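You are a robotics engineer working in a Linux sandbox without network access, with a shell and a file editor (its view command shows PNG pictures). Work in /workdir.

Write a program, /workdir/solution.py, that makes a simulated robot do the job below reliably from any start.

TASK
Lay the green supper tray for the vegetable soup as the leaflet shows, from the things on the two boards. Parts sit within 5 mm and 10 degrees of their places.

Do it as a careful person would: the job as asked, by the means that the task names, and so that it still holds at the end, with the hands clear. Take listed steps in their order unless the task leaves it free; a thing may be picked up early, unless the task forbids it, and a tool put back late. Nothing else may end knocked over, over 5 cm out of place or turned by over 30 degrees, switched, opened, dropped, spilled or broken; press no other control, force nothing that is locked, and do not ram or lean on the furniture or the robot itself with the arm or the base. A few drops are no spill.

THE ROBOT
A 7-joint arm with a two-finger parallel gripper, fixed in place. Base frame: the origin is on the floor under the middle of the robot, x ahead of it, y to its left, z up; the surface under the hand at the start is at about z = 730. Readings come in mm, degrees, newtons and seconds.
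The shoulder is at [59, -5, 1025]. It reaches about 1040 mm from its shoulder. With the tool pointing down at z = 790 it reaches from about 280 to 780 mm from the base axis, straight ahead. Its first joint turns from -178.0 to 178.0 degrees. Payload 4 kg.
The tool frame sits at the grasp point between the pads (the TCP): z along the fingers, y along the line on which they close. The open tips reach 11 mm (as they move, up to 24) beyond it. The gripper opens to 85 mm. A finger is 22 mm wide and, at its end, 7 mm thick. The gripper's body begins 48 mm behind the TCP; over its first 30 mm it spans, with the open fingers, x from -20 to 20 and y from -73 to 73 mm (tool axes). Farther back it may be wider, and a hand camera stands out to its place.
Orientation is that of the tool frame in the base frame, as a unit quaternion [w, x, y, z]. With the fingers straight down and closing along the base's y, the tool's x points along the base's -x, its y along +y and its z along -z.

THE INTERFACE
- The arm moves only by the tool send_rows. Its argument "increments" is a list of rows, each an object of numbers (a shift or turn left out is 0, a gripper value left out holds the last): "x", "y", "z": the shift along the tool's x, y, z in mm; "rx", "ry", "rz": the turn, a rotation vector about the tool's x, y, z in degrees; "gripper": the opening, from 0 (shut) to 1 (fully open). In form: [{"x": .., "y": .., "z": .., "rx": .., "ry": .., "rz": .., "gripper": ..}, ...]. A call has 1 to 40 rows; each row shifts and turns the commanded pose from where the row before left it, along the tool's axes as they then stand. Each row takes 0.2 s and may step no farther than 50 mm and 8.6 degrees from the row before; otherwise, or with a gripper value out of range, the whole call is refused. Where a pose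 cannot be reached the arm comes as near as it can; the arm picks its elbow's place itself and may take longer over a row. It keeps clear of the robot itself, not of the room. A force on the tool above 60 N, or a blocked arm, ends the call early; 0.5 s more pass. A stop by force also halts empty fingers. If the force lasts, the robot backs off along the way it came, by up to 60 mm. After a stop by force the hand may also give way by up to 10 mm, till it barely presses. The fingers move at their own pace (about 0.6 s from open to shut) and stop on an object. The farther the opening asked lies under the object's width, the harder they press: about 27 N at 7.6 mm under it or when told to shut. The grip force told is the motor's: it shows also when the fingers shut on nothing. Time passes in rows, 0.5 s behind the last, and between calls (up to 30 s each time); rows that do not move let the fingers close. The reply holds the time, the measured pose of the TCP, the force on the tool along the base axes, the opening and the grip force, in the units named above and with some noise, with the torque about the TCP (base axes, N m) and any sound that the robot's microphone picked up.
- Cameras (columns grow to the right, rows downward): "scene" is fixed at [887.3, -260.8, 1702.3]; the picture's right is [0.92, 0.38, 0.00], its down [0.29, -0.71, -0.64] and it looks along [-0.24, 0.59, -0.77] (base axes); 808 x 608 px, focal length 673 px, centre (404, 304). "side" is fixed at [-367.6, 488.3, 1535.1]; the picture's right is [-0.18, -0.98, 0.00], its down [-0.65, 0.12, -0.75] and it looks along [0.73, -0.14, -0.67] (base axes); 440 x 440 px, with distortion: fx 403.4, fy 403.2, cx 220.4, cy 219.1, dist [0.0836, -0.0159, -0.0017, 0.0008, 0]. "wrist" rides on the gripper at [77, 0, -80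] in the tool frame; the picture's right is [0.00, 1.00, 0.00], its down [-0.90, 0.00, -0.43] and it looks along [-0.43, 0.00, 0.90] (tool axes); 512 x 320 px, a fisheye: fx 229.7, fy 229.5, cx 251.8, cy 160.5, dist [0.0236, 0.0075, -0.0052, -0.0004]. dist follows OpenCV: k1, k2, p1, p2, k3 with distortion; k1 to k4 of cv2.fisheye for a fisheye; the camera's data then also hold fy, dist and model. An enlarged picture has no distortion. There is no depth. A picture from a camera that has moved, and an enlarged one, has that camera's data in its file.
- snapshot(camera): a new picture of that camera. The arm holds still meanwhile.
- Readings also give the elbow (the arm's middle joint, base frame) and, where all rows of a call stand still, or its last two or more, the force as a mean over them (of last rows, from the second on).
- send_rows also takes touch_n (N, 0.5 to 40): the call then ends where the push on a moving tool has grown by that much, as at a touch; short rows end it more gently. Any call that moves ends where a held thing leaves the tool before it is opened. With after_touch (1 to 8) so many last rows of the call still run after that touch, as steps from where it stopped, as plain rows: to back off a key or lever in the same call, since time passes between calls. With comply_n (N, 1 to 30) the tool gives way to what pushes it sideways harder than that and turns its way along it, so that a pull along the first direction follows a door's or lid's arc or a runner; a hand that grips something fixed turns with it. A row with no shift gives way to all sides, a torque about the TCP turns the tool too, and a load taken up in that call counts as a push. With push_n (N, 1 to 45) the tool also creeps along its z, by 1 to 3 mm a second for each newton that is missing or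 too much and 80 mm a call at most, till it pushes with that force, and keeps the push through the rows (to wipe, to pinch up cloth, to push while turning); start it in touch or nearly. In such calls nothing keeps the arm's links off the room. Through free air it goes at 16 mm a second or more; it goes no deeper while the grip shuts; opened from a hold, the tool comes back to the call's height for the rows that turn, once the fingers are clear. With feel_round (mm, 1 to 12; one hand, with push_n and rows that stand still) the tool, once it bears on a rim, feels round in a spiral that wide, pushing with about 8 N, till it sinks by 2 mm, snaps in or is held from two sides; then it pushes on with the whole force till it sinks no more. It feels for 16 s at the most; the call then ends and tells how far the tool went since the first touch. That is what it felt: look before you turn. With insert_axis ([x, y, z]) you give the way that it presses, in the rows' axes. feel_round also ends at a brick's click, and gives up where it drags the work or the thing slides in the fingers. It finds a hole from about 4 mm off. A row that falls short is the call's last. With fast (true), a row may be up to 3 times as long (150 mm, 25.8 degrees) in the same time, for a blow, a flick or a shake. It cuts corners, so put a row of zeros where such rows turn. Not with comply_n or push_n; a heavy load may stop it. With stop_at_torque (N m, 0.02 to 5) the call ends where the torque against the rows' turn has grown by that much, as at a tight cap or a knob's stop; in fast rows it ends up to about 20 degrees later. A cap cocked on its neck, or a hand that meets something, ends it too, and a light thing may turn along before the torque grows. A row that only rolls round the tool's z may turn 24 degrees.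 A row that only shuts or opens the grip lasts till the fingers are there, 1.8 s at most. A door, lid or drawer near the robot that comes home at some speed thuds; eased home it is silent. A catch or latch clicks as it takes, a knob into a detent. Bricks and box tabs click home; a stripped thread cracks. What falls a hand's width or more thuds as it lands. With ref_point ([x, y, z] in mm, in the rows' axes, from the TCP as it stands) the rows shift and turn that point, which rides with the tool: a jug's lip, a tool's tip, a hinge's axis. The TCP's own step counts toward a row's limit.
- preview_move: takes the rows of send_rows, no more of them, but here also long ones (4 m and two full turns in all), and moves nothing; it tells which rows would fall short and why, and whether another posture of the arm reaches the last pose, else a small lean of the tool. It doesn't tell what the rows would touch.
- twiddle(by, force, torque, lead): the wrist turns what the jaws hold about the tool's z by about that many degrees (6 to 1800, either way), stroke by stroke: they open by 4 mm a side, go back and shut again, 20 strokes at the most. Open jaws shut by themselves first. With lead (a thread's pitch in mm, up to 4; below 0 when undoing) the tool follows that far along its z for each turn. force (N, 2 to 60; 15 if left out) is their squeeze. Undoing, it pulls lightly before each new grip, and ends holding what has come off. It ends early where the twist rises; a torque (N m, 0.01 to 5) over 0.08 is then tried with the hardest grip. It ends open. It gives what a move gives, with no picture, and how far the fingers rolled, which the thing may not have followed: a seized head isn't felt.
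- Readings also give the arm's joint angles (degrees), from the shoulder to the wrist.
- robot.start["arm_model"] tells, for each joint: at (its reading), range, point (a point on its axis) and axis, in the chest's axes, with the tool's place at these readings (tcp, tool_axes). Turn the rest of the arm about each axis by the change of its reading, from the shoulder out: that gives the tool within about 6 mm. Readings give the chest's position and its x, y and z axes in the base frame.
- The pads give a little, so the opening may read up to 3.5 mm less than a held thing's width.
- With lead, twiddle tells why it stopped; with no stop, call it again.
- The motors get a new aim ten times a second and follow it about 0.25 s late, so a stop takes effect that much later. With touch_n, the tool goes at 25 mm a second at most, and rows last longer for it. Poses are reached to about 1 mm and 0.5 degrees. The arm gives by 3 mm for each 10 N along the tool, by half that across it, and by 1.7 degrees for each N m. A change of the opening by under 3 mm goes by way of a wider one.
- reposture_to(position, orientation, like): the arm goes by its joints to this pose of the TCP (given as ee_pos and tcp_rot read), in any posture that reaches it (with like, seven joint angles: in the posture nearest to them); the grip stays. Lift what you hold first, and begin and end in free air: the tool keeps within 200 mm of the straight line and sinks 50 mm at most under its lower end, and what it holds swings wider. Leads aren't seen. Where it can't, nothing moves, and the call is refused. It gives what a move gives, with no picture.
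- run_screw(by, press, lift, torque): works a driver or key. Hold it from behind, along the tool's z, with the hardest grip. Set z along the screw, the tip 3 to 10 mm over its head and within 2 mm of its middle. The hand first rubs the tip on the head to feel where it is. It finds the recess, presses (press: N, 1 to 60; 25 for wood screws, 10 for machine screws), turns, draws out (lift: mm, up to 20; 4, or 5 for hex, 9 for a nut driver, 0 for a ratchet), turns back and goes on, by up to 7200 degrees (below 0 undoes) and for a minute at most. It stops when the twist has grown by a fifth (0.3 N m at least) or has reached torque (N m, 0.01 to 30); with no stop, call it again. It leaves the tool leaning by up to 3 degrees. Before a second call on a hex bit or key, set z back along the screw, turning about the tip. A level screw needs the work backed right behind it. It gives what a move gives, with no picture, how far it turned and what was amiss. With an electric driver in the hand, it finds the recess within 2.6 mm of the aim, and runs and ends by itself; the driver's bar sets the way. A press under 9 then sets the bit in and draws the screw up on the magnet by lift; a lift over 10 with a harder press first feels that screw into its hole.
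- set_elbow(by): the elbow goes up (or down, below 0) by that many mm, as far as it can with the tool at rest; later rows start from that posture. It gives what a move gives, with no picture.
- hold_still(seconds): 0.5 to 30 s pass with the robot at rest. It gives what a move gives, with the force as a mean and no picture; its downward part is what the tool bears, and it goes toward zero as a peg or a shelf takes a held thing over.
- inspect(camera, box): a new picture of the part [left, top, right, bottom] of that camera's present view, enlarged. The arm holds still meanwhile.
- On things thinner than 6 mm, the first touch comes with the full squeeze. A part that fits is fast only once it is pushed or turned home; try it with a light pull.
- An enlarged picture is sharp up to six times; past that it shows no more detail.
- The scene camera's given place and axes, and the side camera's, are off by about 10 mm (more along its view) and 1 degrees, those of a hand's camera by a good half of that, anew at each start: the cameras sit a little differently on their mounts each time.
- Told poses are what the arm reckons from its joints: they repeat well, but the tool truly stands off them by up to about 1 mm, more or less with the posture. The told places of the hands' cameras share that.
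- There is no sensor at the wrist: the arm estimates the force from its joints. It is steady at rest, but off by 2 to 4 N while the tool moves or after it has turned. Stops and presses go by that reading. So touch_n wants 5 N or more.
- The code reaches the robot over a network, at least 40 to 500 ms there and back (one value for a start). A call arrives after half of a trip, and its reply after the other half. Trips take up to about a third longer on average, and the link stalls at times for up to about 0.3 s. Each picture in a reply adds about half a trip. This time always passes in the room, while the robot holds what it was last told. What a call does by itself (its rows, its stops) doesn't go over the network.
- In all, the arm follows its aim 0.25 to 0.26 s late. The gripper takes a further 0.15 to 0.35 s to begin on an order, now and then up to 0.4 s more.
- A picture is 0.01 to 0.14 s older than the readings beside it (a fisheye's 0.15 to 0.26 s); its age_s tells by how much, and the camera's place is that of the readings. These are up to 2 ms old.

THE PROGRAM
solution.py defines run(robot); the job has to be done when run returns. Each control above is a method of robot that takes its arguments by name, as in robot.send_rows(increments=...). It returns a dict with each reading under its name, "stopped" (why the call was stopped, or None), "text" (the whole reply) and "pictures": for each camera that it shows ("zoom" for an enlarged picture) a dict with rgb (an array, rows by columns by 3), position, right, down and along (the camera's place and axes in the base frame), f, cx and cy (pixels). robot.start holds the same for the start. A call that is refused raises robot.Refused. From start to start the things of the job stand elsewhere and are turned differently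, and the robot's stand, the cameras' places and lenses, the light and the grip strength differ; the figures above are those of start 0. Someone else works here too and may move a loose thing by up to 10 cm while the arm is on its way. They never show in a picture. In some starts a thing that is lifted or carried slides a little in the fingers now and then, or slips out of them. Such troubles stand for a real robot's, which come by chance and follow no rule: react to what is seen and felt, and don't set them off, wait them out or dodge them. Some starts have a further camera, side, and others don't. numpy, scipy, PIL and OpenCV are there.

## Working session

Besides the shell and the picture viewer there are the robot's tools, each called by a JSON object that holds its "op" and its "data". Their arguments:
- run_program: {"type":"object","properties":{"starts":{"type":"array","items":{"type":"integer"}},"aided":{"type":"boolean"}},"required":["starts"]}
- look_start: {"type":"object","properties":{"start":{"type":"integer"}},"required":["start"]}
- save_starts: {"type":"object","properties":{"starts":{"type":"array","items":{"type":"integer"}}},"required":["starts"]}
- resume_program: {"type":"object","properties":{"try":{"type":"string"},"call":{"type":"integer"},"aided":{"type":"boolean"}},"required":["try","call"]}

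Start 0 reads:
time: 0.0
ee_pos: [428.5, 166.8, 1004.0]
tcp_rot: [0.0, -0.001, 1.0, 0.0]
contact_force: [0.0, 0.0, 0.0]
moment: [0.0, 0.0, 0.0]
finger_gap: 85.1
grasp_force: 0.1
joint angles: [-6.5, 20.5, -41.9, 95.2, 14.5, 69.8, 141.4]
elbow: [202.0, -23.2, 1420.0]
chest position: [0.1, -0.0, 1024.6]
chest axes: [[1.0, 0.0004, 0.0], [-0.0004, 1.0, 0.0], [0.0, 0.0, 1.0]]
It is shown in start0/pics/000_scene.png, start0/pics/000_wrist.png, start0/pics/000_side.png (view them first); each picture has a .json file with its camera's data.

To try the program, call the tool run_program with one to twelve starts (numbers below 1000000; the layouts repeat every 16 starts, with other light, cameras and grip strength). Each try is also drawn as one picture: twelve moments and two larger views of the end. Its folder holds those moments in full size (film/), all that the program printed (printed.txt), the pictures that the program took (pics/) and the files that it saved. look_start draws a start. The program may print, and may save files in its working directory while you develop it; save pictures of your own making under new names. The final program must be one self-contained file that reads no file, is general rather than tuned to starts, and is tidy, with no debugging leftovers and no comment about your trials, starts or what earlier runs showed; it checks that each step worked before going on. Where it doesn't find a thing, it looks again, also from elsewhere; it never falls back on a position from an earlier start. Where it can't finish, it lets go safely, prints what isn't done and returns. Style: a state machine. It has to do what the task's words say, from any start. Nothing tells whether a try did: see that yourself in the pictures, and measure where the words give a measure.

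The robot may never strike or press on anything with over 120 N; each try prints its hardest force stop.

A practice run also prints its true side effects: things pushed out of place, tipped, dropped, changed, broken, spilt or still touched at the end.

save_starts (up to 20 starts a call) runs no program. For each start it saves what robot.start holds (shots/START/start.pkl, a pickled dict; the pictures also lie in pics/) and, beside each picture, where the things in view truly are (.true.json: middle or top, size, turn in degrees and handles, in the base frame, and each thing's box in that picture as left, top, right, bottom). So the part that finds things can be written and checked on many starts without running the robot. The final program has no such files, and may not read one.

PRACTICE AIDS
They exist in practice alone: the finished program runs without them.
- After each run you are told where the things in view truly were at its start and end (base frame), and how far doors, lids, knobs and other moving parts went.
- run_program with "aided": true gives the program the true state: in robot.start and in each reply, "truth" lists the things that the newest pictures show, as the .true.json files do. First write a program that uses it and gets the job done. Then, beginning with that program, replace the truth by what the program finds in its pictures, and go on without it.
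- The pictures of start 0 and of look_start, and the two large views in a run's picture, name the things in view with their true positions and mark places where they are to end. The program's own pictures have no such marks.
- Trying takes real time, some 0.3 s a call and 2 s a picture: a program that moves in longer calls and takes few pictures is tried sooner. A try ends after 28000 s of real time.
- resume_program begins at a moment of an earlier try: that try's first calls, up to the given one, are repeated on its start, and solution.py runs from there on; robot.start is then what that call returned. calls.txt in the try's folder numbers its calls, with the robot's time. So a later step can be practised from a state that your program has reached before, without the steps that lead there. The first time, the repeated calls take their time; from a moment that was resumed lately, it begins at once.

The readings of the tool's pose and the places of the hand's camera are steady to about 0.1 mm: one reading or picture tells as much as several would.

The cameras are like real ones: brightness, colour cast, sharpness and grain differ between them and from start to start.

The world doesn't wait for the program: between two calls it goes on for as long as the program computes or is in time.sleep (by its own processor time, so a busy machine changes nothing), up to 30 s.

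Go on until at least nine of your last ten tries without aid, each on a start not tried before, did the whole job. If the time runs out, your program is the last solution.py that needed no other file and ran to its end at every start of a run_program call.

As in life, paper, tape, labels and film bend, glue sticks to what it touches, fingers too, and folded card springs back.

```bash
cd /workdir; ls -laR . | head -50; cat start0/pics/*.json; nproc; free -g; python3 -c "import numpy, scipy, cv2, PIL; print(numpy.__version__, scipy.__version__, cv2.__version__, PIL.__version__)"; pip list 2>/dev/null
```

```text
.:
total 16
drwxr-xr-x  4 agent agent 4096 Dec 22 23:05 .
drwxr-xr-x 22 root  root  4096 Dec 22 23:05 ..
drwxr-xr-x  2 agent agent 4096 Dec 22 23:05 pics
drwxr-xr-x  3 agent agent 4096 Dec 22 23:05 start0

./pics:
total 8
drwxr-xr-x 2 agent agent 4096 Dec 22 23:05 .
drwxr-xr-x 4 agent agent 4096 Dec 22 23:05 ..

./start0:
total 12
drwxr-xr-x 3 agent agent 4096 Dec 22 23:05 .
drwxr-xr-x 4 agent agent 4096 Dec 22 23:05 ..
drwxr-xr-x 2 agent agent 4096 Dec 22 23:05 pics

./start0/pics:
total 1424
drwxr-xr-x 2 agent agent   4096 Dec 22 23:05 .
drwxr-xr-x 3 agent agent   4096 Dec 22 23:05 ..
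-rw-r--r-- 1 agent agent    194 Jan  1  1970 000_scene.json
-rw-r--r-- 1 agent agent 809573 Jan  1  1970 000_scene.png
-rw-r--r-- 1 agent agent    276 Jan  1  1970 000_side.json
-rw-r--r-- 1 agent agent 374785 Jan  1  1970 000_side.png
-rw-r--r-- 1 agent agent    271 Jan  1  1970 000_wrist.json
-rw-r--r-- 1 agent agent 249026 Jan  1  1970 000_wrist.png
{"position": [887.3, -260.8, 1702.3], "right": [0.9246, 0.381, 0.0], "down": [0.2938, -0.713, -0.6366], "along": [-0.2426, 0.5886, -0.7712], "f": 672.9, "cx": 404.0, "cy": 304.0, "age_s": 0.108}{"position": [-367.6, 488.3, 1535.1], "right": [-0.1823, -0.9832, 0.0], "down": [-0.6542, 0.1213, -0.7465], "along": [0.734, -0.1361, -0.6654], "f": 403.4, "cx": 220.4, "cy": 219.1, "fy": 403.2, "dist": [0.0836, -0.0159, -0.0017, 0.0008, 0], "model": "radial", "age_s": 0.102}{"position": [351.6, 166.4, 1084.1], "right": [-0.0027, 1.0, -0.0006], "down": [0.9021, 0.0027, 0.4316], "along": [0.4316, 0.0006, -0.9021], "f": 229.7, "cx": 251.8, "cy": 160.5, "fy": 229.5, "dist": [0.0236, 0.0075, -0.0052, -0.0004], "model": "fisheye", "age_s": 0.221}2
               total        used        free      shared  buff/cache   available
Mem:               3           0           3           0           0           3
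Swap:              0           0           0
2.3.5 1.16.1 4.12.0 12.3.0
```

View /workdir/start0/pics/000_scene.png

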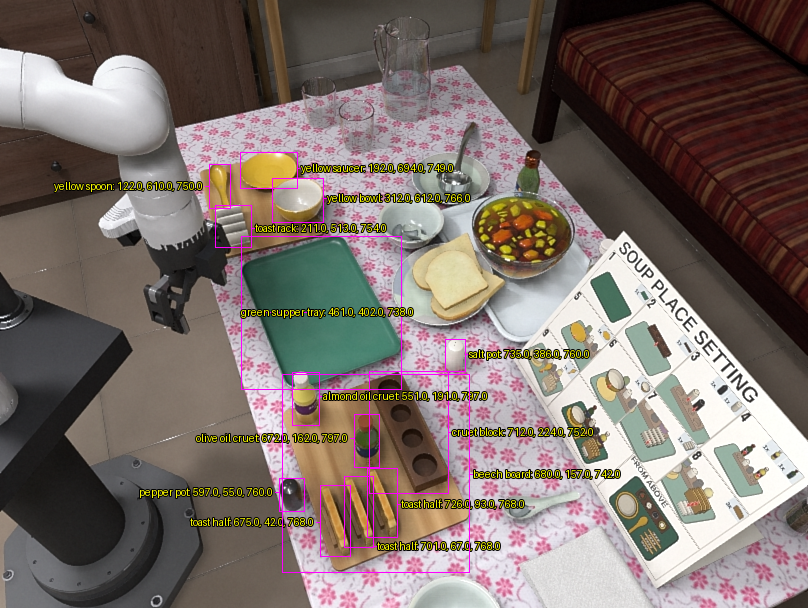

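View /workdir/start0/pics/000_wrist.png

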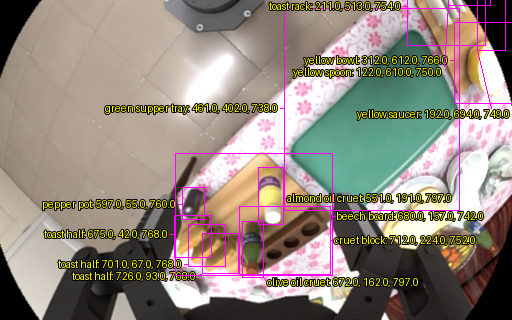

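View /workdir/start0/pics/000_side.png

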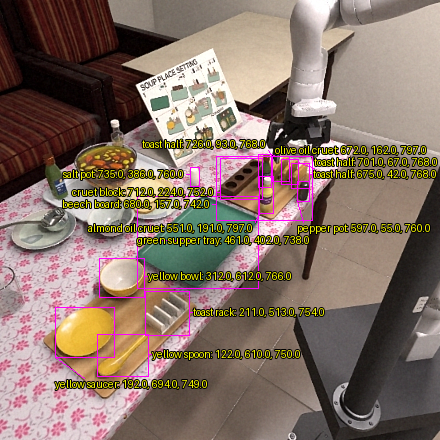

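{"op": "save_starts", "data": {"starts": [0,1,2,3,4,5,6,7,8,9,10,11,12,13,14,15]}}

```text
shots/0: start.pkl, pics/000_scene.true.json, pics/000_wrist.true.json, pics/000_side.true.json
shots/1: start.pkl, pics/000_scene.true.json, pics/000_wrist.true.json, pics/000_side.true.json
shots/2: start.pkl, pics/000_scene.true.json, pics/000_wrist.true.json, pics/000_side.true.json
shots/3: start.pkl, pics/000_scene.true.json, pics/000_wrist.true.json, pics/000_side.true.json
shots/4: start.pkl, pics/000_scene.true.json, pics/000_wrist.true.json, pics/000_side.true.json
shots/5: start.pkl, pics/000_scene.true.json, pics/000_wrist.true.json, pics/000_side.true.json
shots/6: start.pkl, pics/000_scene.true.json, pics/000_wrist.true.json, pics/000_side.true.json
shots/7: start.pkl, pics/000_scene.true.json, pics/000_wrist.true.json, pics/000_side.true.json
shots/8: start.pkl, pics/000_scene.true.json, pics/000_wrist.true.json, pics/000_side.true.json
shots/9: start.pkl, pics/000_scene.true.json, pics/000_wrist.true.json, pics/000_side.true.json
shots/10: start.pkl, pics/000_scene.true.json, pics/000_wrist.true.json, pics/000_side.true.json
shots/11: start.pkl, pics/000_scene.true.json, pics/000_wrist.true.json, pics/000_side.true.json
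shots/12: start.pkl, pics/000_scene.true.json, pics/000_wrist.true.json, pics/000_side.true.json
shots/13: start.pkl, pics/000_scene.true.json, pics/000_wrist.true.json, pics/000_side.true.json
shots/14: start.pkl, pics/000_scene.true.json, pics/000_wrist.true.json, pics/000_side.true.json
shots/15: start.pkl, pics/000_scene.true.json, pics/000_wrist.true.json, pics/000_side.true.json
```

```bash
cd /workdir; ls -R shots | head -40; cat shots/0/pics/*scene.true.json
```

```text
shots:
0
1
10
11
12
13
14
15
2
3
4
5
6
7
8
9

shots/0:
pics
start.pkl

shots/0/pics:
000_scene.json
000_scene.png
000_scene.true.json
000_side.json
000_side.png
000_side.true.json
000_wrist.json
000_wrist.png
000_wrist.true.json

shots/1:
pics
start.pkl

shots/1/pics:
000_scene.json
000_scene.png
{"time_s": 0.0, "things": [{"name": "green supper tray", "centre": [461.0, 402.0, 738.0], "size": [320.0, 215.0, 16.0], "yaw": -43.0, "tilt": 0, "foot_top_z": [730.0, 746.0], "box": [241, 236, 401, 389]}, {"name": "cruet block", "centre": [712.0, 224.0, 752.0], "size": [200.0, 54.0, 26.0], "yaw": -45.0, "tilt": 0, "foot_top_z": [739.0, 765.0], "box": [369, 371, 448, 493]}, {"name": "olive oil cruet", "centre": [672.0, 162.0, 797.0], "size": [36.0, 36.0, 116.0], "yaw": 30.0, "tilt": 0, "foot_top_z": [739.0, 855.0], "box": [354, 414, 379, 467]}, {"name": "salt pot", "centre": [735.0, 386.0, 760.0], "size": [31.0, 31.0, 61.0], "yaw": -116.0, "tilt": 0, "foot_top_z": [730.0, 791.0], "box": [445, 339, 465, 371]}, {"name": "pepper pot", "centre": [597.0, 55.0, 760.0], "size": [31.0, 31.0, 61.0], "yaw": 72.0, "tilt": 0, "foot_top_z": [730.0, 791.0], "box": [279, 478, 304, 511]}, {"name": "almond oil cruet", "centre": [551.0, 191.0, 797.0], "size": [36.0, 36.0, 116.0], "yaw": -171.0, "tilt": 0, "foot_top_z": [739.0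, 855.0], "box": [292, 372, 319, 425]}, {"name": "yellow saucer", "centre": [192.0, 694.0, 749.0], "size": [122.0, 122.0, 20.0], "yaw": -48.0, "tilt": 0, "foot_top_z": [739.0, 759.0], "box": [240, 152, 297, 188]}, {"name": "yellow bowl", "centre": [312.0, 612.0, 766.0], "size": [104.0, 104.0, 54.0], "yaw": -43.0, "tilt": 0, "foot_top_z": [739.0, 793.0], "box": [272, 178, 323, 222]}, {"name": "toast rack", "centre": [211.0, 513.0, 754.0], "size": [54.0, 90.0, 31.0], "yaw": 42.0, "tilt": 0, "foot_top_z": [739.0, 770.0], "box": [215, 205, 251, 247]}, {"name": "toast half", "centre": [675.0, 42.0, 768.0], "size": [96.0, 11.0, 58.0], "yaw": -45.0, "tilt": 0, "foot_top_z": [739.0, 797.0], "box": [320, 485, 350, 556]}, {"name": "toast half", "centre": [701.0, 67.0, 768.0], "size": [96.0, 11.0, 58.0], "yaw": -45.0, "tilt": 0, "foot_top_z": [739.0, 797.0], "box": [344, 476, 373, 547]}, {"name": "toast half", "centre": [726.0, 93.0, 768.0], "size": [96.0, 11.0, 58.0], "yaw": -45.0, "tilt": 0, "foot_top_z": [739.0, 797.0], "box": [367, 468, 397, 537]}, {"name": "yellow spoon", "centre": [122.0, 610.0, 750.0], "size": [125.0, 32.0, 38.0], "yaw": -48.0, "tilt": 23, "foot_top_z": [708.0, 792.0], "handles": [[146.0, 582.0, 742.0]], "box": [209, 164, 230, 208]}, {"name": "beech board", "centre": [680.0, 157.0, 742.0], "size": [280.0, 215.0, 25.0], "yaw": -45.0, "tilt": 0, "foot_top_z": [730.0, 755.0], "box": [282, 374, 469, 572]}]}
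```

```bash
cd /workdir; mkdir -p viz; cat > mont.py <<'E'
import sys,cv2,numpy as np
def mont(ims,cols):
    h=max(i.shape[0] for i in ims); w=max(i.shape[1] for i in ims)
    rows=(len(ims)+cols-1)//cols
    M=np.zeros((rows*h,cols*w,3),np.uint8)
    for k,i in enumerate(ims):
        M[k//cols*h:k//cols*h+i.shape[0],k%cols*w:k%cols*w+i.shape[1]]=i
    return M
if __name__=='__main__':
    out=sys.argv[1]; cols=int(sys.argv[2])
    cv2.imwrite(out,mont([cv2.imread(f) for f in sys.argv[3:]],cols))
E
for g in 0 1 2 3; do python3 mont.py viz/sc$g.png 2 $(for k in 0 1 2 3; do echo shots/$((g*4+k))/pics/000_scene.png; done); done
python3 - <<'E'
import pickle
d=pickle.load(open('/workdir/shots/0/start.pkl','rb'))
for k,v in d.items():
    if k!='pictures': print(k,':',v)
print({k:list(v) for k,v in d['pictures'].items()})
E
cat > solution.py <<'E'
def run(robot):
    r=robot.inspect(camera="scene", box=[510,220,808,600])
    print(r['text'])
    robot.inspect(camera="scene", box=[590,450,700,590])
    robot.inspect(camera="scene", box=[515,230,680,400])
    robot.inspect(camera="scene", box=[640,330,808,530])
    robot.inspect(camera="scene", box=[540,340,720,500])
    robot.inspect(camera="scene", box=[270,360,480,580])
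    robot.inspect(camera="scene", box=[190,140,340,260])
    robot.inspect(camera="side", box=[130,40,260,170])
E
```

```text
stopped : None
text : time: 0.0
ee_pos: [428.5, 166.8, 1004.0]
tcp_rot: [0.0, -0.001, 1.0, 0.0]
contact_force: [0.0, 0.0, 0.0]
moment: [0.0, 0.0, 0.0]
finger_gap: 85.1
grasp_force: 0.1
joint angles: [-6.5, 20.5, -41.9, 95.2, 14.5, 69.8, 141.4]
elbow: [202.0, -23.2, 1420.0]
chest position: [0.1, -0.0, 1024.6]
chest axes: [[1.0, 0.0004, 0.0], [-0.0004, 1.0, 0.0], [0.0, 0.0, 1.0]]
time : 0.0
ee_pos : [428.5, 166.8, 1004.0]
tcp_rot : [0.0, -0.001, 1.0, 0.0]
contact_force : [0.0, 0.0, 0.0]
moment : [0.0, 0.0, 0.0]
finger_gap : 85.1
grasp_force : 0.1
joint angles : [-6.5, 20.5, -41.9, 95.2, 14.5, 69.8, 141.4]
elbow : [202.0, -23.2, 1420.0]
chest position : [0.1, -0.0, 1024.6]
chest axes : [[1.0, 0.0004, 0.0], [-0.0004, 1.0, 0.0], [0.0, 0.0, 1.0]]
arm_model : {'at': [-6.46, 20.48, -41.92, 95.23, 14.47, 69.82, 141.38], 'range': [[-175.0, 175.0], [-126.0, 126.0], [-175.0, 175.0], [2.0, 145.0], [-175.0, 175.0], [-117.0, 117.0], [-175.0, 175.0]], 'point': [[60.0, 0.0, -128.4], [59.4, -5.3, 0.0], [131.8, -20.0, 197.1], [201.5, -23.1, 395.7], [350.8, 104.3, 325.3], [428.3, 166.6, 288.8], [428.4, 166.7, 121.4]], 'axis': [[0.0, 0.0, 1.0], [0.1125, 0.9936, 0.0], [-0.3476, 0.0394, -0.9368], [-0.5382, 0.8098, 0.2337], [-0.7329, -0.5866, 0.3446], [-0.6251, 0.7805, -0.0009], [-0.0008, 0.0005, 1.0]], 'slides': [False, False, False, False, False, False, False], 'tcp': [428.5, 166.6, -20.7], 'tool_axes': [[-1.0, -0.0012, -0.0008], [-0.0012, 1.0, -0.0005], [0.0008, -0.0005, -1.0]]}
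{'scene': ['position', 'right', 'down', 'along', 'f', 'cx', 'cy', 'age_s', 'rgb'], 'wrist': ['position', 'right', 'down', 'along', 'f', 'cx', 'cy', 'fy', 'dist', 'model', 'age_s', 'rgb'], 'side': ['position', 'right', 'down', 'along', 'f', 'cx', 'cy', 'fy', 'dist', 'model', 'age_s', 'rgb']}
```

{"op": "run_program", "data": {"starts": [0], "aided": true}}

```text
start 0: the program ran to its end; ended at 5 s after 8 calls; force stops 0; side effects: none; picture: runs/002_start0/film.png
truly, at the start (base frame, mm): green supper tray middle [461.0, 402.0, 738.0], turned -43.0 degrees; cruet block middle [712.0, 224.0, 752.0], turned -45.0 degrees; olive oil cruet middle [672.0, 162.0, 797.0], turned 30.0 degrees; salt pot middle [735.0, 386.0, 760.0], turned -116.0 degrees; pepper pot middle [597.0, 55.0, 760.0], turned 72.0 degrees; almond oil cruet middle [551.0, 191.0, 797.0], turned -171.0 degrees; yellow saucer middle [192.0, 694.0, 749.0], turned -48.0 degrees; yellow bowl middle [312.0, 612.0, 766.0], turned -43.0 degrees; toast rack middle [211.0, 513.0, 754.0], turned 42.0 degrees; toast half middle [675.0, 42.0, 768.0], turned -45.0 degrees; toast half middle [701.0, 67.0, 768.0], turned -45.0 degrees; toast half middle [726.0, 93.0, 768.0], turned -45.0 degrees; yellow spoon middle [122.0, 610.0, 750.0], turned -48.0 degrees; beech board middle [680.0, 157.0, 742.0], turned -45.0 degrees
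truly, at the end (base frame, mm): green supper tray middle [461.0, 402.0, 738.0], turned -43.0 degrees; cruet block middle [712.0, 224.0, 752.0], turned -45.0 degrees; olive oil cruet middle [672.0, 162.0, 797.0], turned 30.0 degrees; salt pot middle [735.0, 386.0, 760.0], turned -116.0 degrees; pepper pot middle [597.0, 55.0, 760.0], turned 72.0 degrees; almond oil cruet middle [551.0, 191.0, 797.0], turned -171.0 degrees; yellow saucer middle [192.0, 694.0, 749.0], turned -48.0 degrees; yellow bowl middle [312.0, 612.0, 766.0], turned -43.0 degrees; toast rack middle [211.0, 513.0, 754.0], turned 42.0 degrees; toast half middle [675.0, 42.0, 768.0], turned -45.0 degrees; toast half middle [701.0, 67.0, 768.0], turned -45.0 degrees; toast half middle [726.0, 93.0, 768.0], turned -45.0 degrees; yellow spoon middle [122.0, 610.0, 750.0], turned -48.0 degrees; beech board middle [680.0, 157.0, 742.0], turned -45.0 degrees
1.60 times; it has an f, cx and cy of its own
```

```bash
cd /workdir; ls -R runs/002_start0; cat runs/002_start0/calls.txt; cat runs/002_start0/printed.txt
```

```text
runs/002_start0:
calls.txt
film
film.png
pics
printed.txt
solution.py

runs/002_start0/film:
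00_0s.png
01_0s.png
02_0s.png
03_0s.png
04_0s.png
05_0s.png
06_5s.png
07_5s.png
08_5s.png
09_5s.png
10_5s.png
11_5s.png

runs/002_start0/pics:
000_scene.json
000_scene.png
000_side.json
000_side.png
000_wrist.json
000_wrist.png
001_zoom.json
001_zoom.png
002_zoom.json
002_zoom.png
003_zoom.json
003_zoom.png
004_zoom.json
004_zoom.png
005_zoom.json
005_zoom.png
006_zoom.json
006_zoom.png
007_zoom.json
007_zoom.png
008_zoom.json
008_zoom.png
1 0.2 s inspect
2 1.1 s inspect
3 1.7 s inspect
4 2.4 s inspect
5 3.0 s inspect
6 3.6 s inspect
7 4.2 s inspect
8 4.8 s inspect
1.60 times; it has an f, cx and cy of its own
```

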